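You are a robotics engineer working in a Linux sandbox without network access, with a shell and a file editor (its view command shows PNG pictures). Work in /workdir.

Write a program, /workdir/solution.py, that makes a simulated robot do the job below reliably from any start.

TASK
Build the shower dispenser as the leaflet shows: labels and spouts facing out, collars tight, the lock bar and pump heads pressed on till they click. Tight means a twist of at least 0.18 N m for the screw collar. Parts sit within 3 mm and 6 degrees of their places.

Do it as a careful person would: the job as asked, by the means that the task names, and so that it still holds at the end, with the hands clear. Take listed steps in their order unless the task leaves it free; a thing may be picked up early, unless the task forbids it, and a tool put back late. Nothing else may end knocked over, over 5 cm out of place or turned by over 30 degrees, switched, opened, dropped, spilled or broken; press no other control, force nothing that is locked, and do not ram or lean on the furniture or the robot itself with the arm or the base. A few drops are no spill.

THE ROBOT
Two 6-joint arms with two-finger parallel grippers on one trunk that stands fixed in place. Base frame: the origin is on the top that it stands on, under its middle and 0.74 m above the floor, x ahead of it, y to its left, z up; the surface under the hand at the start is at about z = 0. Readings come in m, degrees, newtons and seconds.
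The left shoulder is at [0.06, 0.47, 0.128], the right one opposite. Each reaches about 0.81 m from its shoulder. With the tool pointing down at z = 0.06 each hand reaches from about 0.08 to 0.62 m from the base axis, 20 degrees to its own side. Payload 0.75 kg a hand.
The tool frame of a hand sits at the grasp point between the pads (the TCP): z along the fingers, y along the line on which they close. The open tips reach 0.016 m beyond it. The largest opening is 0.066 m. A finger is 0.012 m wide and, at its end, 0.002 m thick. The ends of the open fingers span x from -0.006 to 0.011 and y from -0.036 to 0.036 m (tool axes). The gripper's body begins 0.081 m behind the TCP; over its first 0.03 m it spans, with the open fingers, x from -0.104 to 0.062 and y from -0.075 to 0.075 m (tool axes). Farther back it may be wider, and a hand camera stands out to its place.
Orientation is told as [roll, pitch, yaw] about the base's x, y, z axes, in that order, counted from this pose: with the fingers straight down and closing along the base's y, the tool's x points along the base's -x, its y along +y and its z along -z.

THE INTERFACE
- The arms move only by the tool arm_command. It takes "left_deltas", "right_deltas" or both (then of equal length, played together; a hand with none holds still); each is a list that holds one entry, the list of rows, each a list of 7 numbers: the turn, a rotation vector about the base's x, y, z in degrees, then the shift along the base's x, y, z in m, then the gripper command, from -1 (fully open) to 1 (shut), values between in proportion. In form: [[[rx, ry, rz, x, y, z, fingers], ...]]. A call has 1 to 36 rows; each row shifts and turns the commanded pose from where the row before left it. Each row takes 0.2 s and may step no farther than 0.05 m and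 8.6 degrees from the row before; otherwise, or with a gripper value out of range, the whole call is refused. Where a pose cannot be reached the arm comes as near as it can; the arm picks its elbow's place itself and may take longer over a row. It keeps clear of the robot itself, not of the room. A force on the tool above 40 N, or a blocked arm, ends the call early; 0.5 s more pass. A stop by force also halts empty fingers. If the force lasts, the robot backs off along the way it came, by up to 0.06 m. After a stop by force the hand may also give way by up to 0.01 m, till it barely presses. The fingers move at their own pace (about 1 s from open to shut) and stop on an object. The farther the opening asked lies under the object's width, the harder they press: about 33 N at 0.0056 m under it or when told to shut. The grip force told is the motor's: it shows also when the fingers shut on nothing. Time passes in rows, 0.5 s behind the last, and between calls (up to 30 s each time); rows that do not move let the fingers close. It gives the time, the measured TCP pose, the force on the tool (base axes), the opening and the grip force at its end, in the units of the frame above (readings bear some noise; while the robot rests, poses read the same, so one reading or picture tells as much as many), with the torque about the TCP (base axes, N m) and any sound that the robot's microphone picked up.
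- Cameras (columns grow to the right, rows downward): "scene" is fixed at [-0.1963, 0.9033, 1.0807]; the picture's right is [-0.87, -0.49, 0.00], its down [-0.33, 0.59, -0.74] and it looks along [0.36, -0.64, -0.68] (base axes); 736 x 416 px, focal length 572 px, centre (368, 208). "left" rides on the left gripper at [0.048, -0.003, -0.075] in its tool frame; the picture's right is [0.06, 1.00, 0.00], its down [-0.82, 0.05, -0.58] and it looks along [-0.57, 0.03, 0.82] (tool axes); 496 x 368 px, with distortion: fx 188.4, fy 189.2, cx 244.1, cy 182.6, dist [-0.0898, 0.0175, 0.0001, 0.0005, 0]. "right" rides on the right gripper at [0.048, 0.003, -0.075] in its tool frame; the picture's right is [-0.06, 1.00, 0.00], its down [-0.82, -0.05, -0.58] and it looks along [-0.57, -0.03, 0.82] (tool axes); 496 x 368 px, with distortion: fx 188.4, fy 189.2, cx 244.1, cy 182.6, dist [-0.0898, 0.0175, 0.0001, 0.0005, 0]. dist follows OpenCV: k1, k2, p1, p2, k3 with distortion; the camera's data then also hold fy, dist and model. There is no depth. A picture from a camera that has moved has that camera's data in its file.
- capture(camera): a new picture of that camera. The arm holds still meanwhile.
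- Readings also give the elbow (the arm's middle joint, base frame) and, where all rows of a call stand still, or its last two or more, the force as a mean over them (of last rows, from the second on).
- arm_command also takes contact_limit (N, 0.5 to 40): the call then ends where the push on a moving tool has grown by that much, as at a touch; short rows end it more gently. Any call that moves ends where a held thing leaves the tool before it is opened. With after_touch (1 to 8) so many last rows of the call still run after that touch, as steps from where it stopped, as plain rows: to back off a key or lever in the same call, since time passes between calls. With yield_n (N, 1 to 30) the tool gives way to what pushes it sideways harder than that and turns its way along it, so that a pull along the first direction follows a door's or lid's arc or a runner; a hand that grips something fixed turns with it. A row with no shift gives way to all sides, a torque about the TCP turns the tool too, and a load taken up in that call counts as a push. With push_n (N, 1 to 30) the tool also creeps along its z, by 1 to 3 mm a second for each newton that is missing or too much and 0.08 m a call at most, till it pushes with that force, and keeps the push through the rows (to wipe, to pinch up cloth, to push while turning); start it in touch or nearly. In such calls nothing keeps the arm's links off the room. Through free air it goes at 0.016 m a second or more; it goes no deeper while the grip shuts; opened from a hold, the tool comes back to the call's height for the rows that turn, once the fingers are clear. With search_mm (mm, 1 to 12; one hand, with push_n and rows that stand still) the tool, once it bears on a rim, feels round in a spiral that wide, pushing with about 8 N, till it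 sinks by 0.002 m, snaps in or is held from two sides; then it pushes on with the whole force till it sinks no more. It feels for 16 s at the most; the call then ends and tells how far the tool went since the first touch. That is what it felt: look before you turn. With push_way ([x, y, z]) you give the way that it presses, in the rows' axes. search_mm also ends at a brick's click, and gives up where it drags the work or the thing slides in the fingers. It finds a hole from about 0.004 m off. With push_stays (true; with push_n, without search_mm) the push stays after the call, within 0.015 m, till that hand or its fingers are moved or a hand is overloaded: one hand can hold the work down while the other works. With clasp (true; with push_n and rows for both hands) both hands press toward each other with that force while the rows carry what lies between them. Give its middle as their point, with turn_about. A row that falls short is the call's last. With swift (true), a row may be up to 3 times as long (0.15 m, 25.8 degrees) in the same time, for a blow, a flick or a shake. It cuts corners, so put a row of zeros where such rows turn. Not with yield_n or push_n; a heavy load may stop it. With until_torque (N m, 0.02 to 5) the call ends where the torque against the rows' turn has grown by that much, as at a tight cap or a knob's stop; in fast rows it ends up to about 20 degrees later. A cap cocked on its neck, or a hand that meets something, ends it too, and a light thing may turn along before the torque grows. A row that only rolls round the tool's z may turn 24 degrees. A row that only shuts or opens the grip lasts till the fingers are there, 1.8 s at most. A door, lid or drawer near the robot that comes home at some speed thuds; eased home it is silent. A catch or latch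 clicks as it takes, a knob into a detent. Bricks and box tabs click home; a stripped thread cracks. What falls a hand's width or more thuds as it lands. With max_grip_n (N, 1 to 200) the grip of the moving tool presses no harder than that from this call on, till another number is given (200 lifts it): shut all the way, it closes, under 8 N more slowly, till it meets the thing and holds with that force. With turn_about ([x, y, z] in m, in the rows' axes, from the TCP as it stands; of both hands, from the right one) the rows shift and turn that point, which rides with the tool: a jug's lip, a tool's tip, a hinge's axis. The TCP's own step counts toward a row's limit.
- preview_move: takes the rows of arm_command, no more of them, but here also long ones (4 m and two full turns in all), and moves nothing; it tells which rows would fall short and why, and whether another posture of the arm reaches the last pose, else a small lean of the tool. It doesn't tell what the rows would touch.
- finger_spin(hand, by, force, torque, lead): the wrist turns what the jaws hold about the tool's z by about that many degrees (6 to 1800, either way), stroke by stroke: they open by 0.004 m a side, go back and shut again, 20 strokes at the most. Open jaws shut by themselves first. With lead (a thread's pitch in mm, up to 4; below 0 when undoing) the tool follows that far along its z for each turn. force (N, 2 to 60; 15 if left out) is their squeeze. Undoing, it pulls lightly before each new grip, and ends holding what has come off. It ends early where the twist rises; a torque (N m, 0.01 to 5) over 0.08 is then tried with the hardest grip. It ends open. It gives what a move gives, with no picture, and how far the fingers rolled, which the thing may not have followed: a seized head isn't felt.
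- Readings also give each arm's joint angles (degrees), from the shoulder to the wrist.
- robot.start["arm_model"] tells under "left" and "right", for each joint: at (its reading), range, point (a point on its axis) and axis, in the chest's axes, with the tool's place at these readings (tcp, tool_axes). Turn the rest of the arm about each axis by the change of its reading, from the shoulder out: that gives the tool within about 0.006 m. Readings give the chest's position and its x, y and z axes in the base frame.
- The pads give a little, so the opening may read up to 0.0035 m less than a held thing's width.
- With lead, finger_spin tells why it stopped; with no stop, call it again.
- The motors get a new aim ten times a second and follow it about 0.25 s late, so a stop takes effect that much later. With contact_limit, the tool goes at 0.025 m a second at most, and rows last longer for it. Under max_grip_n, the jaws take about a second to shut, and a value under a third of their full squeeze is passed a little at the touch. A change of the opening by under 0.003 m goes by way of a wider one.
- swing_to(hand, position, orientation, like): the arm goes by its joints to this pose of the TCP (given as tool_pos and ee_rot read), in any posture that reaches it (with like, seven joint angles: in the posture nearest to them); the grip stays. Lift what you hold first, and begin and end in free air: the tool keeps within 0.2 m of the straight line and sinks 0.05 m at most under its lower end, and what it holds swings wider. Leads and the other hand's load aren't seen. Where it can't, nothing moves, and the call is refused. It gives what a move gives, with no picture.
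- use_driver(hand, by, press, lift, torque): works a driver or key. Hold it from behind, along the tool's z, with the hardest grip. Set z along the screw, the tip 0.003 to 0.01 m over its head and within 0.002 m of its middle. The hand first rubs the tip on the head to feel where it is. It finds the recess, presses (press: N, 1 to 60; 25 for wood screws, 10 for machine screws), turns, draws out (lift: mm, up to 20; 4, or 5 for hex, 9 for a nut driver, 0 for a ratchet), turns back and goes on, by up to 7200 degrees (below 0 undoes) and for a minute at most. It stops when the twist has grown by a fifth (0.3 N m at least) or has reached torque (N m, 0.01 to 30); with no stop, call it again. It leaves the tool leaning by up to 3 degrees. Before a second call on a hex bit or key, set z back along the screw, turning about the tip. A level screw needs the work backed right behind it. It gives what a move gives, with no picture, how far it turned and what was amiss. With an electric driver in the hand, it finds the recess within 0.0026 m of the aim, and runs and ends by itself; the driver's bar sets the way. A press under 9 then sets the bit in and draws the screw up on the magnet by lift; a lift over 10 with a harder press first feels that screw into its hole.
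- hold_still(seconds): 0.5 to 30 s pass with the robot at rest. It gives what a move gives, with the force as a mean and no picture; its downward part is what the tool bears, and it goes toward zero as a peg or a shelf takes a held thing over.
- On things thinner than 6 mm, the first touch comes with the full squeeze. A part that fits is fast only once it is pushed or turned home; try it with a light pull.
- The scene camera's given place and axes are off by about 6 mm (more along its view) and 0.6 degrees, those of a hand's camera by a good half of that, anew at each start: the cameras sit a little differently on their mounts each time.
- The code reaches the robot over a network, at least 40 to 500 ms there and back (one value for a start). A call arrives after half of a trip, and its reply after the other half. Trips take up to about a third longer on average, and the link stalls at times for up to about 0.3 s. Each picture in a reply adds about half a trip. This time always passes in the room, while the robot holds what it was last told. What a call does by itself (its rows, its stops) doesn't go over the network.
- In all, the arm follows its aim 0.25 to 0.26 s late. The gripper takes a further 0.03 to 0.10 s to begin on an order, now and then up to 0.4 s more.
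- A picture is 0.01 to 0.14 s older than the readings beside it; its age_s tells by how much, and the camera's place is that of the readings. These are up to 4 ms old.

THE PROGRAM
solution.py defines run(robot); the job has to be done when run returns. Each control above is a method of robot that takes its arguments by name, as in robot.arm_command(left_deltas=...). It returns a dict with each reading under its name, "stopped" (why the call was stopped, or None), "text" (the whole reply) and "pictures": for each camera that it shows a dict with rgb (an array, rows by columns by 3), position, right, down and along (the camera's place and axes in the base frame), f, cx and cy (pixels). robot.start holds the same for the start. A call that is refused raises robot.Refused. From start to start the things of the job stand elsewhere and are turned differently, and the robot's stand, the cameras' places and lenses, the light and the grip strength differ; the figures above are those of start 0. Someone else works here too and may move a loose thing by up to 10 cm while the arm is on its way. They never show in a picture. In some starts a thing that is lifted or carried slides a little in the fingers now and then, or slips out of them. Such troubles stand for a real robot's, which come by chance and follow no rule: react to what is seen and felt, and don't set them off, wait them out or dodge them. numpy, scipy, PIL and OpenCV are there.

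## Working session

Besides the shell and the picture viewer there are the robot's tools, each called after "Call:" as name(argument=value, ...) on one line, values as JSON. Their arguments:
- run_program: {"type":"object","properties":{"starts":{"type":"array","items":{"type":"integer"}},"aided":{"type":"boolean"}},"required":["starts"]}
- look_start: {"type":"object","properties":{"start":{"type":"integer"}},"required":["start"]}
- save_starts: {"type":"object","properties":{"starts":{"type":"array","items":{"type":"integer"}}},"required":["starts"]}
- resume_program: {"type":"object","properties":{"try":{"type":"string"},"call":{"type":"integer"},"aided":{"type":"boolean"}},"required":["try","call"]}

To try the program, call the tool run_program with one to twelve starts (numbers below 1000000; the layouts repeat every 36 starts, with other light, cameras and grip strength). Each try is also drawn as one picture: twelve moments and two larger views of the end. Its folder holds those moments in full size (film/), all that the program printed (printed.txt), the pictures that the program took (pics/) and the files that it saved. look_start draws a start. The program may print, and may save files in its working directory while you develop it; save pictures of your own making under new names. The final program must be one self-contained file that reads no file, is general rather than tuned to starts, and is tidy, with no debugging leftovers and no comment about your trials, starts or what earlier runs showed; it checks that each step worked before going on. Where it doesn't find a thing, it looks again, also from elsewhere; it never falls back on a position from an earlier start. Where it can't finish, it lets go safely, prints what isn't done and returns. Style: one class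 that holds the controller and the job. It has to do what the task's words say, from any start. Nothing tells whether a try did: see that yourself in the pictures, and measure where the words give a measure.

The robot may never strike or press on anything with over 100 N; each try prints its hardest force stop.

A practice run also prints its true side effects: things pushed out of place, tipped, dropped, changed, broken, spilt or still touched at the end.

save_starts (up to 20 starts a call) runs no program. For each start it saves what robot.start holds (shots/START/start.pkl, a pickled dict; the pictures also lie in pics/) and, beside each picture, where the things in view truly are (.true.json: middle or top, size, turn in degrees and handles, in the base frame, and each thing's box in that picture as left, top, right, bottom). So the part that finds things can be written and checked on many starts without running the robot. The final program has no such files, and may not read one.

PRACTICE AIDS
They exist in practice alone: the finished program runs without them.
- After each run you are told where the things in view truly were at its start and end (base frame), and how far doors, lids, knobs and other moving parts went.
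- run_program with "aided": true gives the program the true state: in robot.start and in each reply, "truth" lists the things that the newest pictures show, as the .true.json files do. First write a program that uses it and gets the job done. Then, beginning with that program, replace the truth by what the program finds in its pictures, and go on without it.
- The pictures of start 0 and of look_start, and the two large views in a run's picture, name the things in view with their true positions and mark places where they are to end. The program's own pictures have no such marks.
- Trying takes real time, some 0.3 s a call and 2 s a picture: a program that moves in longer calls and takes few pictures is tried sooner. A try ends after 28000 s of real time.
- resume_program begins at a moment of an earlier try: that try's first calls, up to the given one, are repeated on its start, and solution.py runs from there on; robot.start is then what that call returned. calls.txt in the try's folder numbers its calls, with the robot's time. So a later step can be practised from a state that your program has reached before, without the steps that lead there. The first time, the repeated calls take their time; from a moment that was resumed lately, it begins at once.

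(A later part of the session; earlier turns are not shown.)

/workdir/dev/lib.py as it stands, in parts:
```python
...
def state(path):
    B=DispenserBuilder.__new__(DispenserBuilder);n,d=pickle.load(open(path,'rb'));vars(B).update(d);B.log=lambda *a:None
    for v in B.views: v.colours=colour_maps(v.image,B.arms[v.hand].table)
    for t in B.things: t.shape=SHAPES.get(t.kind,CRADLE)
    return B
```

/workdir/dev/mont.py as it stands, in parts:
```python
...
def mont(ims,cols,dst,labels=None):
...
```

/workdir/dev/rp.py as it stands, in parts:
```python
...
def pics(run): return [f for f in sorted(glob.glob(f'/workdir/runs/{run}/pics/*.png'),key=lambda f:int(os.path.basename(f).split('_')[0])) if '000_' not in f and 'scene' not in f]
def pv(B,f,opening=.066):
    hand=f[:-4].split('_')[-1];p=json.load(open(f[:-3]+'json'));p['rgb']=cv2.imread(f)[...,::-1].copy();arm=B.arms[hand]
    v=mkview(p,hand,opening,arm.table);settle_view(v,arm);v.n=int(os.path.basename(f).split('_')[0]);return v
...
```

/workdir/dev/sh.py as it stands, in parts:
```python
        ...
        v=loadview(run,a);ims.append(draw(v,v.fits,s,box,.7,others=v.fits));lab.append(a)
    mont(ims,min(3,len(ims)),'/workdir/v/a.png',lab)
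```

Call:
run_program(starts=[100,101,102,103,104,105,106,107])

```text
start 100: the program ran to its end; ended at 1499 s after 758 calls; force stops 0; side effects: none; picture: runs/038_start100/film.png
truly, at the start (base frame, m): orange dispenser bottle middle [0.064, 0.204, 0.071], turned 56.0 degrees; dip tube pump middle [0.395, -0.23, 0.094], turned -90.0 degrees; white dispenser bottle middle [0.114, 0.078, 0.071], turned 120.0 degrees; dip tube pump middle [0.395, -0.29, 0.094], turned -90.0 degrees; green dispenser bottle middle [0.427, 0.053, 0.071], turned 140.0 degrees; dip tube pump middle [0.395, -0.35, 0.094], turned -90.0 degrees; screw collar middle [0.243, -0.2, 0.009], turned 38.0 degrees; pump head middle [0.334, -0.338, 0.011], turned 140.0 degrees; screw collar middle [0.427, -0.113, 0.009], turned 115.0 degrees; pump head middle [0.485, -0.316, 0.011], turned 43.0 degrees; screw collar middle [0.463, -0.048, 0.009], turned 131.0 degrees; pump head middle [0.218, -0.087, 0.011], turned 176.0 degrees; lock bar middle [0.399, 0.199, 0.01], turned -4.0 degrees
truly, at the end (base frame, m): orange dispenser bottle middle [0.301, 0.068, 0.079], turned -91.0 degrees; dip tube pump middle [0.301, 0.068, 0.106], turned -41.0 degrees; white dispenser bottle middle [0.3, 0.0, 0.079], turned -92.0 degrees; dip tube pump middle [0.3, 0.001, 0.106], turned -56.0 degrees; green dispenser bottle middle [0.3, -0.068, 0.079], turned -92.0 degrees; dip tube pump middle [0.301, -0.068, 0.106], turned -64.0 degrees; screw collar middle [0.3, -0.068, 0.146], turned -26.0 degrees; pump head middle [0.288, -0.068, 0.186], turned -91.0 degrees; screw collar middle [0.3, 0.0, 0.146], turned 118.0 degrees; pump head middle [0.288, 0.001, 0.186], turned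 -89.0 degrees; screw collar middle [0.301, 0.068, 0.146], turned 52.0 degrees; pump head middle [0.289, 0.067, 0.186], turned -88.0 degrees; lock bar middle [0.3, 0.0, 0.137], turned -90.0 degrees
The dispenser is built.

start 101: the program ran to its end; ended at 1429 s after 897 calls; force stops 0; side effects: none; picture: runs/038_start101/film.png
truly, at the start (base frame, m): orange dispenser bottle middle [0.112, 0.155, 0.071], turned 27.0 degrees; dip tube pump middle [0.395, -0.13, 0.094], turned -90.0 degrees; white dispenser bottle middle [0.426, 0.42, 0.071], turned -91.0 degrees; dip tube pump middle [0.395, -0.19, 0.094], turned -90.0 degrees; green dispenser bottle middle [0.47, 0.092, 0.071], turned -175.0 degrees; dip tube pump middle [0.395, -0.25, 0.094], turned -90.0 degrees; screw collar middle [0.122, 0.038, 0.009], turned 136.0 degrees; pump head middle [0.518, -0.175, 0.011], turned -27.0 degrees; screw collar middle [0.474, -0.269, 0.009], turned 116.0 degrees; pump head middle [0.504, -0.011, 0.011], turned -132.0 degrees; screw collar middle [0.117, -0.078, 0.009], turned -66.0 degrees; pump head middle [0.337, -0.143, 0.011], turned -1.0 degrees; lock bar middle [0.359, 0.305, 0.011], turned 163.0 degrees; leaflet middle [0.653, 0.112, 0.133], turned -87.0 degrees
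truly, at the end (base frame, m): orange dispenser bottle middle [0.3, 0.167, 0.079], turned -91.0 degrees; dip tube pump middle [0.3, 0.167, 0.106], turned -59.0 degrees; white dispenser bottle middle [0.3, 0.099, 0.079], turned -91.0 degrees; dip tube pump middle [0.3, 0.099, 0.106], turned -47.0 degrees; green dispenser bottle middle [0.3, 0.032, 0.079], turned -93.0 degrees; dip tube pump middle [0.3, 0.032, 0.106], turned -69.0 degrees; screw collar middle [0.3, 0.167, 0.146], turned 159.0 degrees; pump head middle [0.287, 0.032, 0.186], turned -88.0 degrees; screw collar middle [0.3, 0.032, 0.146], turned -69.0 degrees; pump head middle [0.287, 0.167, 0.186], turned -87.0 degrees; screw collar middle [0.3, 0.099, 0.146], turned -60.0 degrees; pump head middle [0.287, 0.099, 0.186], turned -89.0 degrees; lock bar middle [0.3, 0.1, 0.137], turned -90.0 degrees
Setback: the bar slipped out of the fingers
The dispenser is built.

start 102: the program ran to its end; ended at 1566 s after 837 calls; force stops 0; side effects: none; picture: runs/038_start102/film.png
truly, at the start (base frame, m): orange dispenser bottle middle [0.377, 0.511, 0.071], turned -16.0 degrees; dip tube pump middle [0.395, -0.13, 0.094], turned -90.0 degrees; white dispenser bottle middle [0.45, 0.238, 0.071], turned -27.0 degrees; dip tube pump middle [0.395, -0.19, 0.094], turned -90.0 degrees; green dispenser bottle middle [0.347, 0.403, 0.071], turned 160.0 degrees; dip tube pump middle [0.395, -0.25, 0.094], turned -90.0 degrees; screw collar middle [0.404, 0.021, 0.009], turned -160.0 degrees; pump head middle [0.133, -0.257, 0.011], turned -55.0 degrees; screw collar middle [0.333, -0.213, 0.009], turned -23.0 degrees; pump head middle [0.196, -0.09, 0.011], turned 80.0 degrees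; screw collar middle [0.383, -0.338, 0.009], turned 134.0 degrees; pump head middle [0.149, -0.022, 0.011], turned -165.0 degrees; lock bar middle [0.122, 0.197, 0.003], turned 111.0 degrees; leaflet middle [0.616, 0.044, 0.133], turned -94.0 degrees
truly, at the end (base frame, m): orange dispenser bottle middle [0.3, 0.168, 0.079], turned -93.0 degrees; dip tube pump middle [0.3, 0.167, 0.106], turned -48.0 degrees; white dispenser bottle middle [0.3, 0.1, 0.079], turned -93.0 degrees; dip tube pump middle [0.3, 0.099, 0.106], turned -63.0 degrees; green dispenser bottle middle [0.3, 0.032, 0.079], turned -92.0 degrees; dip tube pump middle [0.3, 0.033, 0.106], turned -63.0 degrees; screw collar middle [0.3, 0.168, 0.146], turned 153.0 degrees; pump head middle [0.287, 0.032, 0.186], turned -89.0 degrees; screw collar middle [0.3, 0.1, 0.146], turned -10.0 degrees; pump head middle [0.287, 0.099, 0.186], turned -89.0 degrees; screw collar middle [0.3, 0.032, 0.146], turned 39.0 degrees; pump head middle [0.287, 0.167, 0.187], turned -88.0 degrees; lock bar middle [0.3, 0.1, 0.137], turned 90.0 degrees
The dispenser is built.

start 103: the program ran to its end; ended at 1417 s after 856 calls; force stops 0; side effects: none; picture: runs/038_start103/film.png
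truly, at the start (base frame, m): orange dispenser bottle middle [0.382, 0.255, 0.071], turned -138.0 degrees; dip tube pump middle [0.345, -0.23, 0.094], turned -90.0 degrees; white dispenser bottle middle [0.361, 0.023, 0.071], turned 140.0 degrees; dip tube pump middle [0.345, -0.29, 0.094], turned -90.0 degrees; green dispenser bottle middle [0.083, 0.301, 0.071], turned -111.0 degrees; dip tube pump middle [0.345, -0.35, 0.094], turned -90.0 degrees; screw collar middle [0.441, -0.095, 0.009], turned 42.0 degrees; pump head middle [0.403, -0.208, 0.011], turned 108.0 degrees; screw collar middle [0.149, 0.096, 0.009], turned -1.0 degrees; pump head middle [0.56, -0.276, 0.011], turned 121.0 degrees; screw collar middle [0.111, -0.2, 0.009], turned -61.0 degrees; pump head middle [0.258, -0.32, 0.011], turned -155.0 degrees; lock bar middle [0.153, 0.188, 0.011], turned -172.0 degrees; leaflet middle [0.584, 0.022, 0.133], turned -89.0 degrees
truly, at the end (base frame, m): orange dispenser bottle middle [0.25, 0.068, 0.079], turned -93.0 degrees; white dispenser bottle middle [0.25, 0.0, 0.079], turned -92.0 degrees; dip tube pump middle [0.25, 0.0, 0.106], turned -44.0 degrees; green dispenser bottle middle [0.251, -0.068, 0.079], turned -92.0 degrees; dip tube pump middle [0.251, -0.068, 0.106], turned -45.0 degrees; screw collar middle [0.25, 0.0, 0.146], turned 59.0 degrees; pump head middle [0.238, 0.068, 0.186], turned -90.0 degrees; screw collar middle [0.25, 0.068, 0.146], turned 61.0 degrees; pump head middle [0.237, 0.0, 0.186], turned -90.0 degrees; screw collar middle [0.251, -0.068, 0.146], turned -93.0 degrees; pump head middle [0.238, -0.068, 0.186], turned -91.0 degrees; lock bar middle [0.25, 0.0, 0.137], turned 90.0 degrees
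Setback: the collar is not where it was
Setback: the bar sits badly in the fingers
The dispenser is built.

start 104: the program ran to its end; ended at 2063 s after 1111 calls; force stops 0; side effects: none; picture: runs/038_start104/film.png
truly, at the start (base frame, m): orange dispenser bottle middle [0.447, 0.158, 0.071], turned -146.0 degrees; dip tube pump middle [0.395, -0.23, 0.094], turned -90.0 degrees; white dispenser bottle middle [0.514, 0.408, 0.071], turned -143.0 degrees; dip tube pump middle [0.395, -0.29, 0.094], turned -90.0 degrees; green dispenser bottle middle [0.399, 0.007, 0.071], turned -79.0 degrees; dip tube pump middle [0.395, -0.35, 0.094], turned -90.0 degrees; screw collar middle [0.225, 0.077, 0.009], turned 128.0 degrees; pump head middle [0.226, -0.43, 0.011], turned -135.0 degrees; screw collar middle [0.488, -0.065, 0.009], turned 123.0 degrees; pump head middle [0.197, -0.284, 0.011], turned -168.0 degrees; screw collar middle [0.162, 0.04, 0.009], turned -39.0 degrees; pump head middle [0.402, -0.114, 0.011], turned 131.0 degrees; lock bar middle [0.262, 0.43, 0.011], turned 121.0 degrees; leaflet middle [0.639, -0.015, 0.133], turned -89.0 degrees
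truly, at the end (base frame, m): orange dispenser bottle middle [0.3, 0.068, 0.079], turned -92.0 degrees; dip tube pump middle [0.3, 0.068, 0.106], turned -48.0 degrees; white dispenser bottle middle [0.3, 0.0, 0.079], turned -94.0 degrees; dip tube pump middle [0.3, 0.0, 0.106], turned -66.0 degrees; green dispenser bottle middle [0.3, -0.068, 0.079], turned -94.0 degrees; dip tube pump middle [0.3, -0.068, 0.106], turned -49.0 degrees; screw collar middle [0.3, 0.068, 0.146], turned -134.0 degrees; pump head middle [0.226, -0.43, 0.011], turned -135.0 degrees; screw collar middle [0.3, -0.068, 0.146], turned 126.0 degrees; pump head middle [0.269, -0.219, 0.011], turned 166.0 degrees; screw collar middle [0.3, 0.0, 0.146], turned -40.0 degrees; pump head middle [0.287, 0.068, 0.186], turned -89.0 degrees; lock bar middle [0.3, 0.0, 0.137], turned -90.0 degrees
Setback: the head is not where it was
Setback: the head is not where it was
Setback: the head was not found
Setback: the head was not found
Setback: the head was not found
Setback: the head was not found
Setback: the head was not found
Setback: the head was not found
Setback: the head was not found
Setback: the head was not found
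Not done: the white bottle's pump head, the green bottle's pump head

start 105: the program ran to its end; ended at 1376 s after 817 calls; force stops 0; side effects: none; picture: runs/038_start105/film.png
truly, at the start (base frame, m): orange dispenser bottle middle [0.454, -0.054, 0.071], turned -39.0 degrees; dip tube pump middle [0.395, -0.23, 0.094], turned -90.0 degrees; white dispenser bottle middle [0.134, 0.347, 0.071], turned -167.0 degrees; dip tube pump middle [0.395, -0.29, 0.094], turned -90.0 degrees; green dispenser bottle middle [0.15, -0.036, 0.071], turned -134.0 degrees; dip tube pump middle [0.395, -0.35, 0.094], turned -90.0 degrees; screw collar middle [0.193, 0.056, 0.009], turned -161.0 degrees; pump head middle [0.203, -0.107, 0.011], turned 72.0 degrees; screw collar middle [0.389, 0.042, 0.009], turned -16.0 degrees; pump head middle [0.233, -0.46, 0.011], turned -72.0 degrees; screw collar middle [0.428, -0.415, 0.009], turned 114.0 degrees; pump head middle [0.366, -0.487, 0.011], turned 52.0 degrees; lock bar middle [0.295, 0.502, 0.003], turned -8.0 degrees; leaflet middle [0.651, -0.035, 0.133], turned -88.0 degrees
truly, at the end (base frame, m): orange dispenser bottle middle [0.3, 0.068, 0.079], turned -93.0 degrees; white dispenser bottle middle [0.3, 0.0, 0.079], turned -93.0 degrees; dip tube pump middle [0.3, 0.001, 0.106], turned -62.0 degrees; green dispenser bottle middle [0.3, -0.068, 0.079], turned -93.0 degrees; dip tube pump middle [0.301, -0.067, 0.106], turned -43.0 degrees; screw collar middle [0.3, 0.068, 0.146], turned -104.0 degrees; pump head middle [0.287, 0.068, 0.186], turned -92.0 degrees; screw collar middle [0.3, 0.0, 0.146], turned 143.0 degrees; pump head middle [0.287, 0.001, 0.186], turned -92.0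 degrees; screw collar middle [0.3, -0.068, 0.146], turned 110.0 degrees; pump head middle [0.288, -0.067, 0.187], turned -90.0 degrees; lock bar middle [0.3, 0.0, 0.137], turned 90.0 degrees
The dispenser is built.

start 106: the program ran to its end; ended at 1397 s after 828 calls; force stops 0; side effects: none; picture: runs/038_start106/film.png
truly, at the start (base frame, m): orange dispenser bottle middle [0.148, 0.052, 0.071], turned 81.0 degrees; dip tube pump middle [0.395, -0.23, 0.094], turned -90.0 degrees; white dispenser bottle middle [0.476, 0.184, 0.071], turned -76.0 degrees; dip tube pump middle [0.395, -0.29, 0.094], turned -90.0 degrees; green dispenser bottle middle [0.445, 0.379, 0.071], turned -32.0 degrees; dip tube pump middle [0.395, -0.35, 0.094], turned -90.0 degrees; screw collar middle [0.467, -0.084, 0.009], turned -158.0 degrees; pump head middle [0.221, -0.251, 0.011], turned 49.0 degrees; screw collar middle [0.246, -0.327, 0.009], turned 53.0 degrees; pump head middle [0.186, -0.161, 0.011], turned -24.0 degrees; screw collar middle [0.154, -0.321, 0.009], turned -41.0 degrees; pump head middle [0.186, -0.019, 0.011], turned 107.0 degrees; lock bar middle [0.13, 0.215, 0.005], turned -144.0 degrees; leaflet middle [0.639, 0.114, 0.133], turned -91.0 degrees
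truly, at the end (base frame, m): orange dispenser bottle middle [0.3, 0.068, 0.079], turned -93.0 degrees; white dispenser bottle middle [0.3, 0.001, 0.079], turned -92.0 degrees; dip tube pump middle [0.3, 0.0, 0.106], turned -66.0 degrees; green dispenser bottle middle [0.3, -0.068, 0.079], turned -93.0 degrees; dip tube pump middle [0.3, -0.068, 0.106], turned -64.0 degrees; screw collar middle [0.3, 0.068, 0.146], turned -150.0 degrees; pump head middle [0.287, -0.068, 0.186], turned -92.0 degrees; screw collar middle [0.3, -0.068, 0.146], turned 61.0 degrees; pump head middle [0.287, 0.0, 0.186], turned -89.0 degrees; screw collar middle [0.3, 0.001, 0.146], turned 69.0 degrees; pump head middle [0.287, 0.067, 0.186], turned -87.0 degrees; lock bar middle [0.3, 0.0, 0.137], turned -90.0 degrees
Setback: the bar sits badly in the fingers
The dispenser is built.

start 107: the program ran to its end; ended at 1562 s after 931 calls; force stops 0; side effects: none; picture: runs/038_start107/film.png
truly, at the start (base frame, m): orange dispenser bottle middle [0.165, 0.305, 0.071], turned -135.0 degrees; dip tube pump middle [0.395, -0.23, 0.094], turned -90.0 degrees; white dispenser bottle middle [0.14, 0.159, 0.071], turned -31.0 degrees; dip tube pump middle [0.395, -0.29, 0.094], turned -90.0 degrees; green dispenser bottle middle [0.425, 0.114, 0.071], turned -139.0 degrees; dip tube pump middle [0.395, -0.35, 0.094], turned -90.0 degrees; screw collar middle [0.275, -0.32, 0.009], turned -115.0 degrees; pump head middle [0.536, -0.216, 0.011], turned -121.0 degrees; screw collar middle [0.157, -0.314, 0.009], turned 103.0 degrees; pump head middle [0.468, -0.052, 0.011], turned 72.0 degrees; screw collar middle [0.307, -0.199, 0.009], turned -53.0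 degrees; pump head middle [0.363, 0.028, 0.011], turned -101.0 degrees; lock bar middle [0.433, 0.473, 0.003], turned -97.0 degrees; leaflet middle [0.638, 0.083, 0.133], turned -97.0 degrees
truly, at the end (base frame, m): orange dispenser bottle middle [0.3, 0.068, 0.079], turned -93.0 degrees; dip tube pump middle [0.3, 0.068, 0.106], turned -63.0 degrees; white dispenser bottle middle [0.3, 0.0, 0.079], turned -93.0 degrees; green dispenser bottle middle [0.299, -0.069, 0.079], turned -91.0 degrees; dip tube pump middle [0.3, -0.069, 0.106], turned -42.0 degrees; screw collar middle [0.3, 0.0, 0.146], turned -83.0 degrees; pump head middle [0.287, -0.069, 0.186], turned -89.0 degrees; screw collar middle [0.299, -0.069, 0.146], turned 130.0 degrees; pump head middle [0.287, -0.001, 0.186], turned -87.0 degrees; screw collar middle [0.3, 0.068, 0.146], turned 5.0 degrees; pump head middle [0.287, 0.068, 0.185], turned -92.0 degrees; lock bar middle [0.3, 0.0, 0.137], turned -90.0 degrees
Setback: the orange slipped out of the fingers
Setback: the collar is not where it was
The dispenser is built.
```

View /workdir/runs/038_start104/film.png

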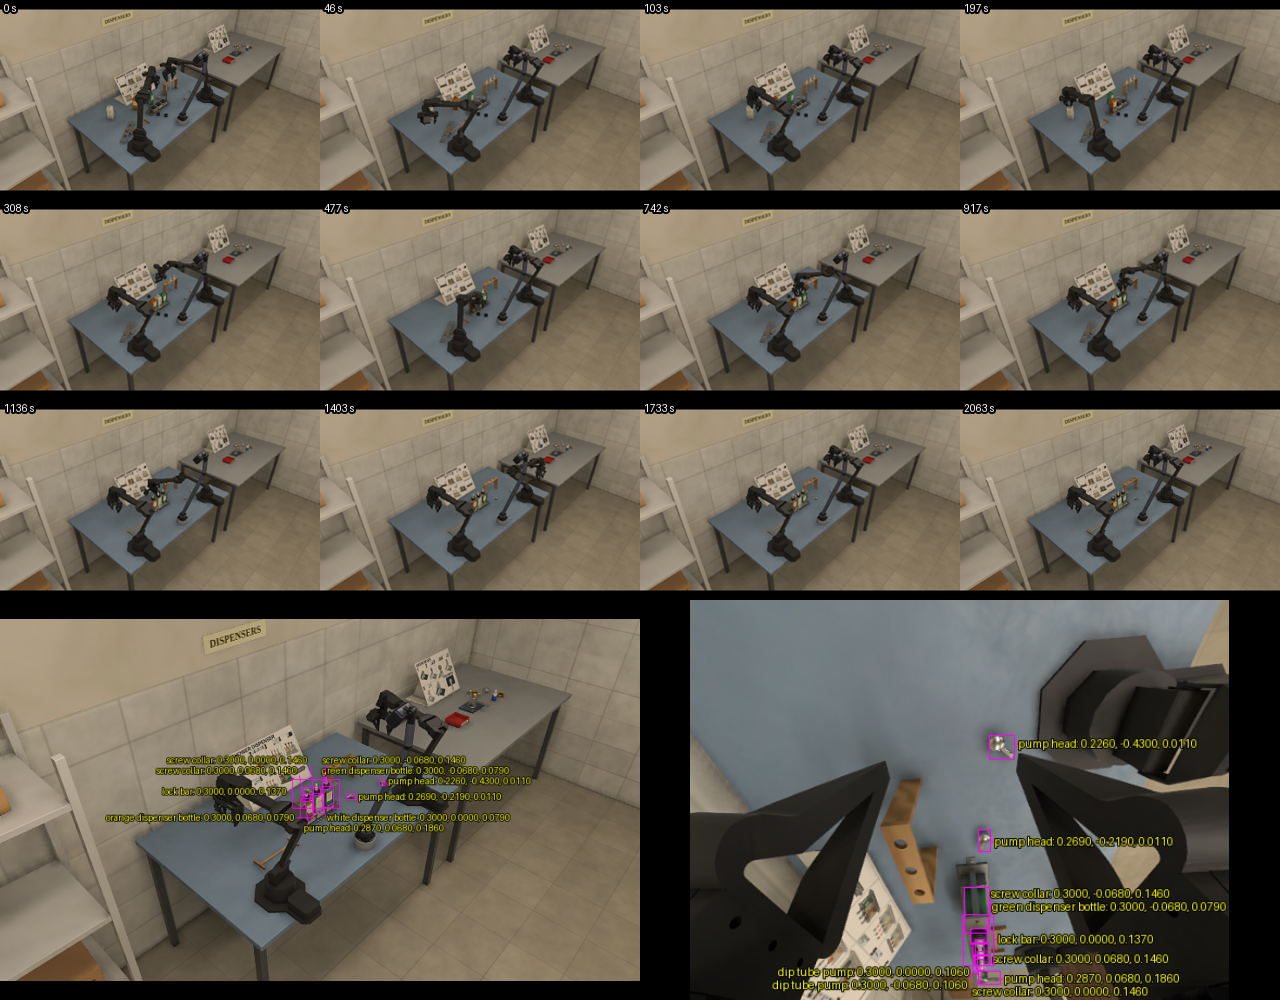

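```bash
cd /workdir/dev; cat rp.py; cat ../src/e_find.py; ls ../runs/038_start104/pics/*.png | wc -l; grep -n "capture" ../runs/038_start104/calls.txt | tail -175 | head -50
```

```text
"offline survey from a clean run's pictures"
from u import *
def pics(run): return [f for f in sorted(glob.glob(f'/workdir/runs/{run}/pics/*.png'),key=lambda f:int(os.path.basename(f).split('_')[0])) if '000_' not in f and 'scene' not in f]
def pv(B,f,opening=.066):
    hand=f[:-4].split('_')[-1];p=json.load(open(f[:-3]+'json'));p['rgb']=cv2.imread(f)[...,::-1].copy();arm=B.arms[hand]
    v=mkview(p,hand,opening,arm.table);settle_view(v,arm);v.n=int(os.path.basename(f).split('_')[0]);return v
def replay(run,collect=True):
    B=DispenserBuilder.__new__(DispenserBuilder);B.note=lambda r:None;B.__init__(Record(start=None));del B.note
    F=pics(run)[:28]
    for arm in B.arms.values():
        views=[pv(B,f) for f in F if arm.hand in f];arm.joints=PARKED[arm.hand];arm.opening=OPEN
        arm.table=np.median([table_colour(v.image) for v in views],0);arm.fingers=sight_fingers(views[:7]) or sight_fingers(views)
        arm.mount,arm.lens=inverse(arm.fingers.seen),views[0]
        for v in views: v.colours=colour_maps(v.image,arm.table);settle_view(v,arm)
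        B.views+=views
    B.cradle=calibrate_on_cradle(B.arms,B.views);B.add(B.cradle)
    for k in INVENTORY if collect else (): B.collect(k)
    return B
if __name__=='__main__':
    run=sys.argv[1];B=replay(run);d={k:v for k,v in vars(B).items() if k!='robot'};pickle.dump((0,d),open(f'/workdir/v/{run}.state','wb'))
    for a in B.arms.values(): print(a.hand,a.offsets/DEG,step_between(CAMERA_MOUNT[a.hand],a.mount)*np.repeat([1/DEG,1e3],3))
    for t in B.things: print(t.kind,t.pose[:3,3]*1e3,round(yaw_of(t.pose)/DEG),'m%.2f/%d'%(getattr(t,'match',1),getattr(t,'seen',0)))


# ----------------------------------------------------------------- finding

COLOURS = {"orange": "orange", "white": "pale", "green": "green"}
SHAPES = {"leaflet": leaflet_shape(), "rack": rack_shape(), "pump": pump_shape(), "rest": rest_shape(),
          **{name: bottle_shape(colour) for name, colour in COLOURS.items()},
          "bar": bar_shape(), "collar": collar_shape(), "head": head_shape(), "capped": pump_shape(True)}
FALLEN = {name: fallen_shape(colour) for name, colour in COLOURS.items()}
TABLE = (-0.06, 0.66, -0.74, 0.74)
AREAS = {"leaflet": (0.45, 0.8, -0.5, 0.5)}
GOOD_MATCH = 0.55
FIRM_HOLD = [0.7 * DEG, 1 * DEG, 1.5 * DEG, 0.001, 0.0006, 0.001]
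LOOSE_HOLD = [1 * DEG, 4 * DEG, 2 * DEG, 0.003, 0.0007, 0.003]
# While less than a share of a held thing's edges fits, try it swung, twisted and sunk by so much.
SLIDES = [(0.9, np.r_[lattice([0], [0], [-0.003, 0.003, 0.006, 0.009]), lattice([0], np.array([-18, -12, -6, 6, 12, 18]) * DEG, [0])]),
          (0.8, lattice(np.arange(-24, 25, 4) * DEG, [0], [0, 0.004, 0.008])),
          (GOOD_MATCH, lattice(np.arange(-50, 51, 5) * DEG, np.array([-10, 0, 10]) * DEG, [-0.004, 0, 0.005]))]
# Weights for the log colours that put a label about 1 above its bottle's bare side.
LABEL_TINT = {"orange": (-5, 5, 0), "white": (-6, 16, -10), "green": (4.5, -4.5, 0)}


def on_table(shift, yaw=12 * DEG, lean=0.05 * DEG, height=0.0005):
    """Slack for a thing that stands on something level."""
    return np.array([lean, lean, yaw, shift, shift, height])


def facing(views, pose, limit=0.5, most=8):
    """The pictures that show a place from nearest."""
    def distance(view):
        return np.linalg.norm(view.pose[:3, 3] - pose[:3, 3]) + 0.1 * read_map(view.mask, project(view, pose[:3, 3]))
    return sorted((view for view in views if distance(view) < limit
                   and (np.abs(project(view, pose[:3, 3]) - view.centre) < view.centre + 60).all()), key=distance)[:most]


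def trial_poses(kind, pose, seated):
    """Where to begin fitting a thing that a search put at this pose, or that may sit, well or badly, in a seat there."""
    if seated:
        return [raised(pose, height) for height in (0, -0.005, 0.005, 0.01, 0.015)]
    if kind == "bar":
        return [pose @ frame(z * UP, turn(1, roll * DEG)) for z, roll in ((0, 0), (0.013, 0), (0.007, 15), (0.007, -15))]
    step, twist = SHAPES[kind].cell, 0.6 * SHAPES[kind].period / SHAPES[kind].yaws
    return [nudged(pose, np.array([0, 0, yaw * twist, x * step, y * step, 0])) for yaw, x, y in (
        (0, 0, 0), (0, 1, 0), (0, -1, 0), (0, 0, 1), (0, 0, -1), (1, 0.6, 0.6), (-1, -0.6, 0.6), (1, -0.6, -0.6), (-1, 0.6, -0.6))]


def fit_thing(kind, pose, views, known, seat=None):
    """The best fit of a thing's edges near a pose."""
    seated = seat is not None and seat.kind != "rack"
    slack = on_table(0.008, 6 * DEG, 6 * DEG, 0.006) if kind == "bar" else on_table(2 * SHAPES[kind].cell)
    slack = on_table(0.003, 12 * DEG, 4 * DEG, 0.003) if seated else slack
    views, best = facing(views, pose, 0.65 if kind == "leaflet" else 0.5), None
    for start in trial_poses(kind, pose, seated):
        fit = fit_pose(Record(shape=SHAPES[kind], pose=start), views, slack, known, (7, 5, 3.5, 2.5, 2, 1.5))
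        if best is None or fit.match > best.match:
            best = fit
        if best.match > 0.75:
            break
    return Record(kind=kind, shape=SHAPES[kind], **vars(best))


def convincing(thing):
    return thing.match > GOOD_MATCH and thing.seen > 0.4 * len(thing.shape.edges)


def coverage(view, points, things):
    """How well (0 to 1) a picture shows each point."""
    eye = view.pose[:3, 3]
    return (ramp(np.linalg.norm(points - eye, axis=1), 0.5, 0.3) * (1 - read_map(view.mask, project(view, points)))
            * ~hidden_by(gather(things), eye, points))


def find(kind, views, known, wanted):
    """Up to so many things of a kind that the pictures show, other than the known things.

    A thing must match the better, the less is seen of it. Much looks a little like a small part, so that must also stand free.
    """
    masks, found, small = [cover_mask(view, known) for view in views], [], kind in ("collar", "head")
    for guess in search(SHAPES[kind], views, masks, AREAS.get(kind, TABLE), wanted + 4, known + FIXTURES[1:] if small else ()):
        if len(found) < wanted and guess.score > 0.25 and all(apart(guess.pose, one.pose) > 0.024 for one in found):
            thing = fit_thing(kind, guess.pose, views, known)
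            if (convincing(thing) and thing.match > (0.6 if small else 0.52) + 8 / thing.seen
                    and all(apart(thing.pose, one.pose) > 0.02 for one in found)):
                found.append(thing)
    return found


def neck_sign(kind, pose, view):
    """Whether a picture shows a lying bottle's neck where a pose puts it: from -1 (no) over 0 (hidden) to 1 (yes)."""
    mask = view.mask.copy()
    paint_hull(view, mask, carry(pose, lattice([-0.026, 0.026], [-0.026, 0.026], [0, BOTTLE_SHOULDER])))
    pixels = project(view, carry(pose, lattice([-0.005, 0.005], [-0.005, 0.005], [0.13, 0.134, 0.138])))
    return np.mean((read_map(view.colours[COLOURS[kind]], pixels) / 127.5 - 1) * (read_map(mask, pixels) == 0))


def find_fallen(kind, views, known):
    """A bottle that a picture shows lying on its side, with its neck plainly at one end, or None."""
    found = []
    for guess in search(FALLEN[kind], views, [cover_mask(view, known) for view in views], TABLE, 2):
        starts = [guess.pose @ upright((0, 0, 0), yaw) @ frame((x, y, BOTTLE_HALF), turn(1, 90 * DEG))
                  for x, y, yaw in lattice([-0.072, -0.062, -0.052], [-0.005, 0.005], [0, np.pi])]
        for view in facing(views, guess.pose, most=3) if guess.score > 0.6 else ():
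            fit = max((fit_pose(Record(shape=SHAPES[kind], pose=start), [view], on_table(0.01, 8 * DEG, DEG, 0.002), known,
                                (9, 7, 5, 3.5, 2.5, 2, 1.5)) for start in starts), key=lambda one: one.proof)
            turned = fit.pose @ frame(BOTTLE_SHOULDER * UP, turn(0, np.pi))
            sign = neck_sign(kind, fit.pose, view) - neck_sign(kind, turned, view)
            if fit.proof > 15 and abs(sign) > 0.7:
                found.append(Record(kind=kind, shape=SHAPES[kind], pose=fit.pose if sign > 0 else turned, proof=fit.proof))
    return max(found, key=lambda one: one.proof, default=None)


def aim_spout(view, pose):
    """A head's pose, turned to where the picture is most alike on both sides of its shiny spout's axis."""
    poses = pose @ upright((0, 0, 0), np.arange(-7, 7.1, 0.25) * DEG)
    axes = carry(poses, between((-0.017, 0, 0.018), (-0.035, 0, 0.018), 12))
    across = unit(np.cross(axes[:, -1:] - axes[:, :1], view.pose[:3, 3] - axes))
    pixels = project(view, axes[:, :, None] + across[:, :, None] * np.linspace(-0.004, 0.004, 31)[:, None])
    profiles = cv2.remap(view.image.astype(np.float32), pixels.reshape(len(poses), -1, 2).astype(np.float32), None, cv2.INTER_CUBIC)
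    slopes = np.diff(profiles.reshape(*pixels.shape[:3], 3), axis=2)
    return poses[(slopes * slopes[:, :, ::-1]).sum((1, 2, 3)).argmin()]


def label_marks(bottle):
    """For each face of a bottle, points on its label, below it and above it."""
    across = np.linspace(-0.013, 0.013, 7)
    faces = bottle.pose @ upright((0, 0, 0), np.arange(4) * np.pi / 2)
    return [[carry(face, lattice([-0.0255], across, heights))
             for heights in (np.linspace(0.066, 0.104, 8), [0.045, 0.052], [0.115, 0.118])] for face in faces], faces


def label_scores(bottle, views, known):
    """For each face of a bottle, how like a label it looks (0 to 1), or NaN where no picture tells."""
    blockers, scores = gather(known), np.full(4, np.nan)
    for k, (marks, face) in enumerate(zip(*label_marks(bottle))):
        points, values = np.vstack(marks), []
        for view in views:
            sight = view.pose[:3, 3] - marks[0].mean(0)
            size = -sight @ face[:3, 0] / (sight @ sight)
            if (size > 0.6 and read_map(view.mask, project(view, points)).mean() < 0.1
                    and hidden_by(blockers, view.pose[:3, 3], points).mean() < 0.1):
                tint = log_colours(view.image) @ LABEL_TINT[bottle.kind]
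                on, below, above = (np.median(read_map(tint, project(view, one))) for one in marks)
                values.append((ramp(on - (below + above) / 2, 0, 1), size ** 2))
        if values:
            scores[k] = np.average([value for value, _ in values], weights=[weight for _, weight in values])
    return scores


def label_face(scores):
    """The face that bears the label, if the scores settle it."""
    if (scores > 0.65).sum() == 1 and (scores > 0.5).sum() == 1:
        return int(np.nanargmax(scores))
    if (scores < 0.35).sum() == 3 and not (scores < 0.35).all():
        return int(np.argmin(scores < 0.35))
    return None
269
412:412 675.4 s capture
440:440 712.0 s capture
446:446 724.8 s capture
448:448 726.4 s capture
454:454 733.6 s capture
466:466 764.3 s capture
472:472 784.1 s capture
480:480 800.6 s capture
489:489 817.7 s capture
500:500 838.2 s capture
507:507 853.2 s capture
515:515 865.7 s capture
518:518 871.7 s capture
520:520 874.2 s capture
528:528 884.2 s capture
531:531 889.6 s capture
533:533 891.5 s capture
539:539 898.3 s capture
549:549 910.8 s capture
551:551 917.4 s capture
553:553 919.2 s capture
561:561 928.8 s capture
569:569 952.6 s capture
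581:581 983.4 s capture
589:589 999.7 s capture
598:598 1016.9 s capture
603:603 1034.2 s capture
605:605 1036.7 s capture
611:611 1044.7 s capture
613:613 1047.9 s capture
624:624 1064.1 s capture
626:626 1066.1 s capture
628:628 1068.5 s capture
634:634 1076.3 s capture
638:638 1089.2 s capture
640:640 1091.6 s capture
652:652 1108.6 s capture
658:658 1124.0 s capture
660:660 1126.5 s capture
667:667 1136.2 s capture
672:672 1148.8 s capture
674:674 1152.4 s capture
692:692 1177.4 s capture
695:695 1181.2 s capture
698:698 1187.1 s capture
704:704 1196.4 s capture
706:706 1200.9 s capture
713:713 1214.6 s capture
715:715 1219.5 s capture
717:717 1223.6 s capture
```

```bash
cd /workdir/dev; time python3 rp.py 038_start104; cat u.py; cat ../src/c_vis.py; grep -n "def head_shape" -A22 ../src/b_shape.py
```

```text
left [ 0.37 -0.14  0.43 -2.45 -1.15  0.47] [ 0.14 -0.04  0.19 -2.84 -0.06 -0.07]
right [ 0.56  0.15  0.13 -3.    0.54  3.75] [-0.12 -0.45  0.06  1.51  1.9  -2.65]
cradle [299.77  -3.31   0.  ] 0 m1.00/0
leaflet [639.19 -31.21   0.4 ] 1 m0.77/294
rack [ 392.98 -294.33    0.21] 0 m0.82/347
pump [ 392.88 -354.33  136.08] 0 m0.84/496
pump [ 393.2  -294.2   136.25] 0 m0.84/460
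pump [ 393.52 -234.16  136.49] -1 m0.81/518
orange [447.62 153.7    0.72] 33 m0.83/411
green [399.03   2.64   0.58] 10 m0.75/474
white [516.75 402.65   0.81] 36 m0.83/148
bar [264.1  426.05   7.31] 31 m0.76/591
rest [241.23 215.33  -0.24] 0 m0.81/304
collar [488.37 -70.    -0.3 ] 0 m0.97/451
collar [225.91  74.13   0.08] 0 m0.99/513
collar [162.14  37.73  -0.03] 0 m0.99/470
head [ 391.71 -126.76   -0.3 ] -140 m0.96/506
head [ 198.36 -299.04    0.03] -77 m0.89/474
head [ 232.92 -442.52   -0.15] -45 m0.84/312
from sh import *
def at(run,n):
    B=state(f'/workdir/runs/{run}/survey.state');v=loadview(run,n);arm=B.arms[v.hand]
    B.things=v.things;arm.joints=v.joints;arm.opening=v.opening;arm.hold=v.hold
    arm.held=next((t for t in v.things if t.held),None)
    for t in B.things: t.seat=next((o for o in B.things if o.kind==t.seat and apart(o.pose,t.pose)<.13),None) if t.seat else None
    B.cradle=B.every('cradle')[0]
    return B,arm,v


# ---------------------------------------------------------------- pictures

def project(view, points):
    local = (points - view.pose[:3, 3]) @ view.pose[:3, :3]
    depth = np.maximum(local[..., 2], 1e-3)
    x, y = local[..., 0] / depth, local[..., 1] / depth
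    square = np.minimum(x * x + y * y, 6)
    k1, k2, p1, p2 = view.dist[:4]
    gain = 1 + square * (k1 + k2 * square) + 2 * (p1 * y + p2 * x)
    return np.stack([(x * gain + p2 * square) * view.focal[0] + view.centre[0],
                     (y * gain + p1 * square) * view.focal[1] + view.centre[1]], -1)


def read_map(image, pixels):
    """Values of a one-channel map at pixels; its border row stands for all that lies outside."""
    rows, columns = image.shape
    return image[np.clip(pixels[..., 1] + 0.5, 0, rows - 1).astype(np.intp),
                 np.clip(pixels[..., 0] + 0.5, 0, columns - 1).astype(np.intp)]


def paint_hull(view, mask, corners):
    """Marks what a convex body covers in a picture."""
    local = (corners - view.pose[:3, 3]) @ view.pose[:3, :3]
    if (local[:, 2] < 0.003).all():
        return
    if (local[:, 2] < 0.003).any():
        local = between(np.repeat(local, len(local), 0), np.tile(local, (len(local), 1)), 12).reshape(-1, 3)
        local = local[local[:, 2] > 0.003]
    if len(local) < 3:
        return
    hull = cv2.convexHull((local[:, :2] / local[:, 2:]).astype(np.float32))[:, 0]
    rim = np.swapaxes(between(hull, np.roll(hull, -1, 0), 16), 0, 1).reshape(-1, 2)
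    pixels = project(view, carry(view.pose, np.c_[rim, np.ones(len(rim))]))
    cv2.fillPoly(mask, [np.clip(pixels, -5000, 5000).round().astype(np.int32)], 1)


def finger_mask(view):
    """Pixels that the fingers or the picture's border spoil."""
    mask = np.zeros(view.image.shape[:2], np.uint8)
    for side in (-1, 1):
        for corners in FINGER_PARTS:
            paint_hull(view, mask, carry(view.tool, corners * (1, side, 1) + (0, side * view.opening / 2, 0)))
    mask = cv2.dilate(mask, np.ones((5, 5)))
    mask[:3] = mask[-12:] = mask[:, :3] = mask[:, -3:] = 1
    return mask


def cover_mask(view, things):
    """Pixels that the fingers or some known things take up."""
    mask = np.zeros_like(view.mask)
    for thing in things:
        for corners in thing.shape.hulls:
            paint_hull(view, mask, carry(thing.pose, corners))
    return cv2.dilate(mask, np.ones((5, 5))) | view.mask


def log_colours(image):
    return np.log(cv2.GaussianBlur(image.astype(np.float32), (0, 0), 0.8) + 10)


def table_colour(image):
    """Log colour of the bluish table, from the part of a picture above the fingers."""
    colours = log_colours(image)[:135:2, 40:-40:2].reshape(-1, 3)
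    warmth = colours[:, 0] - colours[:, 2]
    return np.median(colours[warmth < np.quantile(warmth, 0.5)], 0)


def ramp(value, low, high):
    return np.clip((value - low) / (high - low), 0, 1)


def colour_maps(image, table):
    """How well each pixel (0 to 255) fits each colour of the job, judged against the table's."""
    red, green, blue = np.moveaxis(log_colours(image) - table.astype(np.float32), -1, 0)
    warmth, greenness = red - blue, green - (red + blue) / 2
    bluish = ramp(warmth, 0.19, 0.09)
    is_green = ramp(greenness, 0.1, 0.2) * ramp(warmth, 0.4, 0.3)
    plain = (1 - bluish) * ramp(warmth, 0.68, 0.55) * (1 - is_green)
    on_table = bluish * (1 - is_green)
    light = green - np.median(green[on_table > 0.5]) if (on_table > 0.5).any() else green
    dark = ramp(light, -0.3, -0.55)
    shine = ramp(light, 0.3, 0.5) * ramp(warmth, 0.68, 0.55) * (1 - is_green)
    maps = dict(table=on_table * (1 - shine), plain=np.maximum(plain, shine), green=is_green, dark=dark * (1 - is_green),
                pale=np.maximum(plain * ramp(light, -0.6, -0.3), shine),
                wood=ramp(warmth, 0.55, 0.68) * ramp(warmth, 1.45, 1.2), orange=ramp(warmth, 0.7, 1.1))
    return {name: (255 * one).astype(np.uint8) for name, one in maps.items()}


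def edge_points(edges, pose, eye):
    """Edge samples in the base frame as seen from the eye: points, directions, outward normals."""
    points, along, outward = carry(pose, edges[:, :3]), edges[:, 3:6] @ pose[:3, :3].T, edges[:, 6:9] @ pose[:3, :3].T
    radius = edges[:, 9:10]
    sight = eye - points
    sight -= along * (sight * along).sum(1, keepdims=True)
    span = np.linalg.norm(sight, axis=1, keepdims=True) + 1e-9
    sideways = np.cross(along, sight / span) * np.sign(radius)
    sine = np.minimum(np.abs(radius) / span, 0.99)
    points = points + np.abs(radius) * (sideways * np.sqrt(1 - sine ** 2) + sight / span * sine)
    return points, along, np.where(radius != 0, sideways, outward)


def trace_edges(view, points, along, outward, contrast, reach):
    """Looks across each edge for the picture's own edge: its offset in pixels, normal and weight."""
    pixels = project(view, points)
    tangent = unit(project(view, points + along * 1e-4) - pixels)
    normal = tangent[:, ::-1] * (-1, 1)
    normal *= np.where(((project(view, points + outward * 1e-4) - pixels) * normal).sum(1) < 0, -1, 1)[:, None]
    steps = np.arange(-2 * int(reach + 2), 2 * int(reach + 2) + 1) * 0.5
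    grid = (pixels[:, None, None] + steps[:, None, None] * normal[:, None, None]
            + np.array([-1.0, 0, 1])[:, None] * tangent[:, None, None]).reshape(len(pixels), -1, 2)
    profile = cv2.remap(view.image.astype(np.float32), grid.astype(np.float32), None, cv2.INTER_CUBIC,
                        borderMode=cv2.BORDER_REPLICATE)
    profile = profile.reshape(len(pixels), len(steps), 3, 3).mean(2)
    slope = (profile[:, 3:] + profile[:, 2:-1] - profile[:, 1:-2] - profile[:, :-3]) / 2
    steps = steps[1:-2] + 0.25
    grey = slope.mean(2)
    strength = np.hypot(np.where(contrast[:, None] == 0, grey, np.maximum(-contrast[:, None] * grey, 0)),
                        2 * np.linalg.norm(slope - grey[..., None], axis=2))
    peak = (strength[:, 1:-1] >= strength[:, :-2]) & (strength[:, 1:-1] > strength[:, 2:])
    merit = peak * np.sqrt(strength[:, 1:-1]) * np.exp(-0.5 * (steps[1:-1] / (0.6 * reach)) ** 2)
    row, best = np.arange(len(pixels)), merit.argmax(1) + 1
    before, at, after = strength[row, best - 1], strength[row, best], strength[row, best + 1]
    offset = steps[best] + 0.25 * (before - after) / np.minimum(before - 2 * at + after, -1e-6)
    weight = ramp(at, 2, 10) * (np.abs(offset) < reach) * (merit.max(1) > 0)
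    return np.clip(offset, -reach, reach), normal, weight


def fit_pose(thing, views, slack, others=(), reaches=(5, 3.5, 2.5, 2, 1.5), prior=None, masked=True):
    """Fits a thing's edges to pictures, within slack (three turns, three shifts) of a prior pose.

    Gives the pose, its covariance, the number of edge samples in view, the share that fit (match) and how
    many more fit than not (proof). For these two, samples that crowd together in a picture count as one.
    """
    edges, pose = thing.shape.edges, thing.pose
    prior = pose if prior is None else prior
    stiffness = np.diag(1 / np.asarray(slack, float) ** 2) if np.ndim(slack) == 1 else np.linalg.inv(slack)
    blockers = gather(others)
    in_view = []
    for view in views:
        points = edge_points(edges, pose, view.pose[:3, 3])[0]
        pixels = project(view, points)
        free = read_map(view.mask, pixels) == 0 if masked else (pixels[:, 1] > 4) & (pixels[:, 1] < len(view.mask) - 4)
        if free.any():
            free[free] = ~hidden_by(blockers, view.pose[:3, 3], points[free])
        in_view.append(np.flatnonzero(free))
    seen = tried = matched = 0
    information = stiffness
    for reach in reaches:
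        information, pull = stiffness.copy(), stiffness @ step_between(pose, prior)
        own = gather([Record(shape=thing.shape, pose=pose)])
        seen = tried = matched = 0
        for view, chosen in zip(views, in_view):
            if len(chosen) < 4:
                continue
            points, along, outward = edge_points(edges[chosen], pose, view.pose[:3, 3])
            keep = ~hidden_by(own, view.pose[:3, 3], points)
            if not keep.any():
                continue
            points = points[keep]
            offset, normal, weight = trace_edges(view, points, along[keep], outward[keep], edges[chosen[keep], 10], reach)
            pixels = project(view, points)
            gain = ((project(view, points + 1e-5 * np.eye(3)[:, None]) - pixels) * normal).sum(-1).T / 1e-5
            slope = np.c_[np.cross(points - pose[:3, 3], gain), gain]
            trust = weight / (1 + (offset / (0.3 * reach)) ** 2)
            information += slope.T @ (slope * trust[:, None])
            pull += slope.T @ (trust * offset)
            shares = 1 / ramp(cdist(pixels, pixels), 6, 0).sum(1)
            seen, tried = seen + len(points), tried + shares.sum()
            matched += shares @ (np.minimum(3 * weight, 1) * (np.abs(offset) < 0.8))
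        pose = nudged(pose, np.linalg.solve(information, pull))
    return Record(pose=pose, spread=np.linalg.inv(information), seen=seen, match=matched / max(tried, 1), proof=2 * matched - tried)


def colour_score(views, masks, probes, poses):
    """For each pose, how well the pictures' colours agree with a shape's probes (-1 to 1)."""
    total, weights = np.zeros(len(poses)), np.full(len(poses), 0.3)
    for view, mask in zip(views, masks):
        middle = project(view, poses[:, :3, 3])
        near = np.flatnonzero((np.abs(middle - view.centre) < view.centre + 60).all(1))
        agree, count = np.zeros(len(near)), np.zeros(len(near))
        for points, colour, weight in probes:
            pixels = project(view, carry(poses[near], points))
            free = 1 - read_map(mask, pixels)
            value = read_map(view.colours[colour.removeprefix("not ")], pixels)
            agree += weight * (free * (value / 127.5 - 1)).mean(1) * (-1 if colour.startswith("not ") else 1)
            count += weight * free.mean(1)
        whole = sum(weight for _, _, weight in probes)
        weight = (count / whole) ** 2 * np.minimum(0.3 / np.linalg.norm(poses[near, :3, 3] - view.pose[:3, 3], axis=1), 1.5) ** 2
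        total[near] += weight * agree / np.maximum(count, 1e-6)
        weights[near] += weight
    return total / weights


def search(model, views, masks, area, count, beside=()):
    """The best-looking poses for a shape within area (x from, x to, y from, y to) and beside some things, with their scores."""
    cells = lattice(np.arange(area[0], area[1], model.cell), np.arange(area[2], area[3], model.cell), [0])
    for thing in beside:
        cells = cells[distance_to(gather([thing]), cells + 0.003 * UP) > 0.006]
    for probes, most in (([(points[:1], *rest) for points, *rest in model.core], 6000), (model.core, model.places)):
        merit = colour_score(views, masks, probes, frame(cells))
        cells = cells[np.argsort(-merit)[:min(most, (merit > -0.1).sum())]]
    poses = upright(cells[:, None], between(-model.period / 2, model.period / 2, model.yaws)).reshape(-1, 4, 4)
    scores = colour_score(views, masks, model.probes, poses)
    best = []
    while len(best) < count and scores.max(initial=0) > 0.1:
        best.append(Record(pose=poses[scores.argmax()], score=scores.max()))
        scores[np.linalg.norm(poses[:, :2, 3] - best[-1].pose[:2, 3], axis=1) < 0.02] = 0
    return best
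162:def head_shape():
163-    """Origin: the middle of its underside. The spout points along -x."""
164-    edges = [torus(0.0193, 0.0126, 0.0016, 32, (-2.75, 2.75)), rod((0, 0, 0.002), (0, 0, 0.015), 0.0109, 3),
165-             ring(0.0003, 0.0109, 20), rod((-0.014, 0, 0.018), (-0.036, 0, 0.018), 0.0032, 9),
166-             line((-0.0371, -0.002, 0.0188), (-0.0371, 0.002, 0.0188), 2, (-1, 0, 0))]
167-    solids = [cylinder(0.0109, 0, 0.019), cylinder(0.012, 0.0183, 0.0203), cylinder(0.009, 0.019, HEAD_TOP),
168-              block(0.0135, 0.0024, 0.0156, 0.0204, x=-0.0235)]
169-    probes = [(np.r_[circle(0.018, 0.007, 6), [(0, 0, 0.006)]], "pale", 1),
170-              (between((-0.016, 0, 0.018), (-0.036, 0, 0.018), 4), "pale", 0.6),
171-              (np.r_[circle(0.012, 0.023, 8, arc=(-2.4, 2.4)), lattice([-0.03], [-0.012, 0.012], [0.018])], "table", 1)]
172-    return shape(edges, solids, probes, [(circle(0.018, 0.007, 4), "pale", 1), (circle(0.012, 0.023, 6), "table", 1)], 2 * np.pi, 24, 0.004, 800)
173-
174-
175-def bar_shape():
176-    """Origin: the middle of its underside."""
177-    edges = [rectangle(0.027, 0.132, z, 5, 20) for z in (0.0005, BAR_THICKNESS)]
178-    edges += [ring(z, 0.0195, 16, y=k * BAY_PITCH) for k in (-1, 0, 1) for z in (BAR_THICKNESS,)]
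179-    edges += [ring(BAR_THICKNESS, 0.0038, 6, y=k * POST_Y) for k in (-1, 1)]
180-    solids = [block(0.00375, 0.132, 0, BAR_THICKNESS, x=k * 0.02325) for k in (-1, 1)]
181-    solids += [block(0.027, half, 0, BAR_THICKNESS, y=k * y) for k in (-1, 1) for half, y in ((0.0145, 0.034), (0.0143, 0.1018))]
182-    probes = [(np.r_[lattice([-0.018, 0.018], [-0.122, -0.1, -0.034, 0.034, 0.1, 0.122], [0.005]),
183-                     lattice([-0.023, 0.023], [-0.068, 0, 0.068], [0.005])], "plain", 1),
184-              (np.r_[lattice([-0.04, 0.04], np.linspace(-0.12, 0.12, 5), [0.003]),
real	0m24.044s
user	0m22.785s
sys	0m1.116s
```

```bash
cd /workdir/dev; cat sh.py | head -60; cat > t1.py <<'E'
from rp import *
run='038_start104';B=state(f'/workdir/v/{run}.state');F=pics(run)
calls=[int(l.split()[0]) for l in open(f'/workdir/runs/{run}/calls.txt') if 'capture' in l]
print(len(F),len(calls))
k0=calls.index(704)
V=[pv(B,f) for f in F[k0:k0+20]]
print([v.n for v in V],calls[k0:k0+20])
mont([v.image[...,::-1] for v in V],5,'/workdir/v/a.png',[str(c) for c in calls[k0:k0+20]])
E
python3 t1.py
```

```text
from lib import *
def loadview(run,n):
    v=pickle.load(open(glob.glob(f'/workdir/runs/{run}/v{int(n):04d}.view')[0] if not str(n).endswith('view') else n,'rb'));v.image=cv2.imdecode(v.png,1);v.mask=finger_mask(v)
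    for t in v.fits+v.things: t.shape=SHAPES.get(t.kind,CRADLE)
    return v
if __name__=='__main__':
    box=(125,30,375,240);ims=[];lab=[];run=sys.argv[1];s=2
    for a in sys.argv[2:]:
        if a=='full': box=(0,0,496,300);s=1.25;continue
        if '_' in a: run=a;continue
        v=loadview(run,a);ims.append(draw(v,v.fits,s,box,.7,others=v.fits));lab.append(a)
    mont(ims,min(3,len(ims)),'/workdir/v/a.png',lab)
265 266
[761, 763, 770, 772, 774, 776, 779, 782, 785, 787, 789, 792, 796, 798, 801, 803, 805, 808, 813, 815] [704, 706, 713, 715, 717, 719, 722, 725, 728, 730, 732, 735, 738, 740, 743, 745, 747, 750, 755, 757]
```

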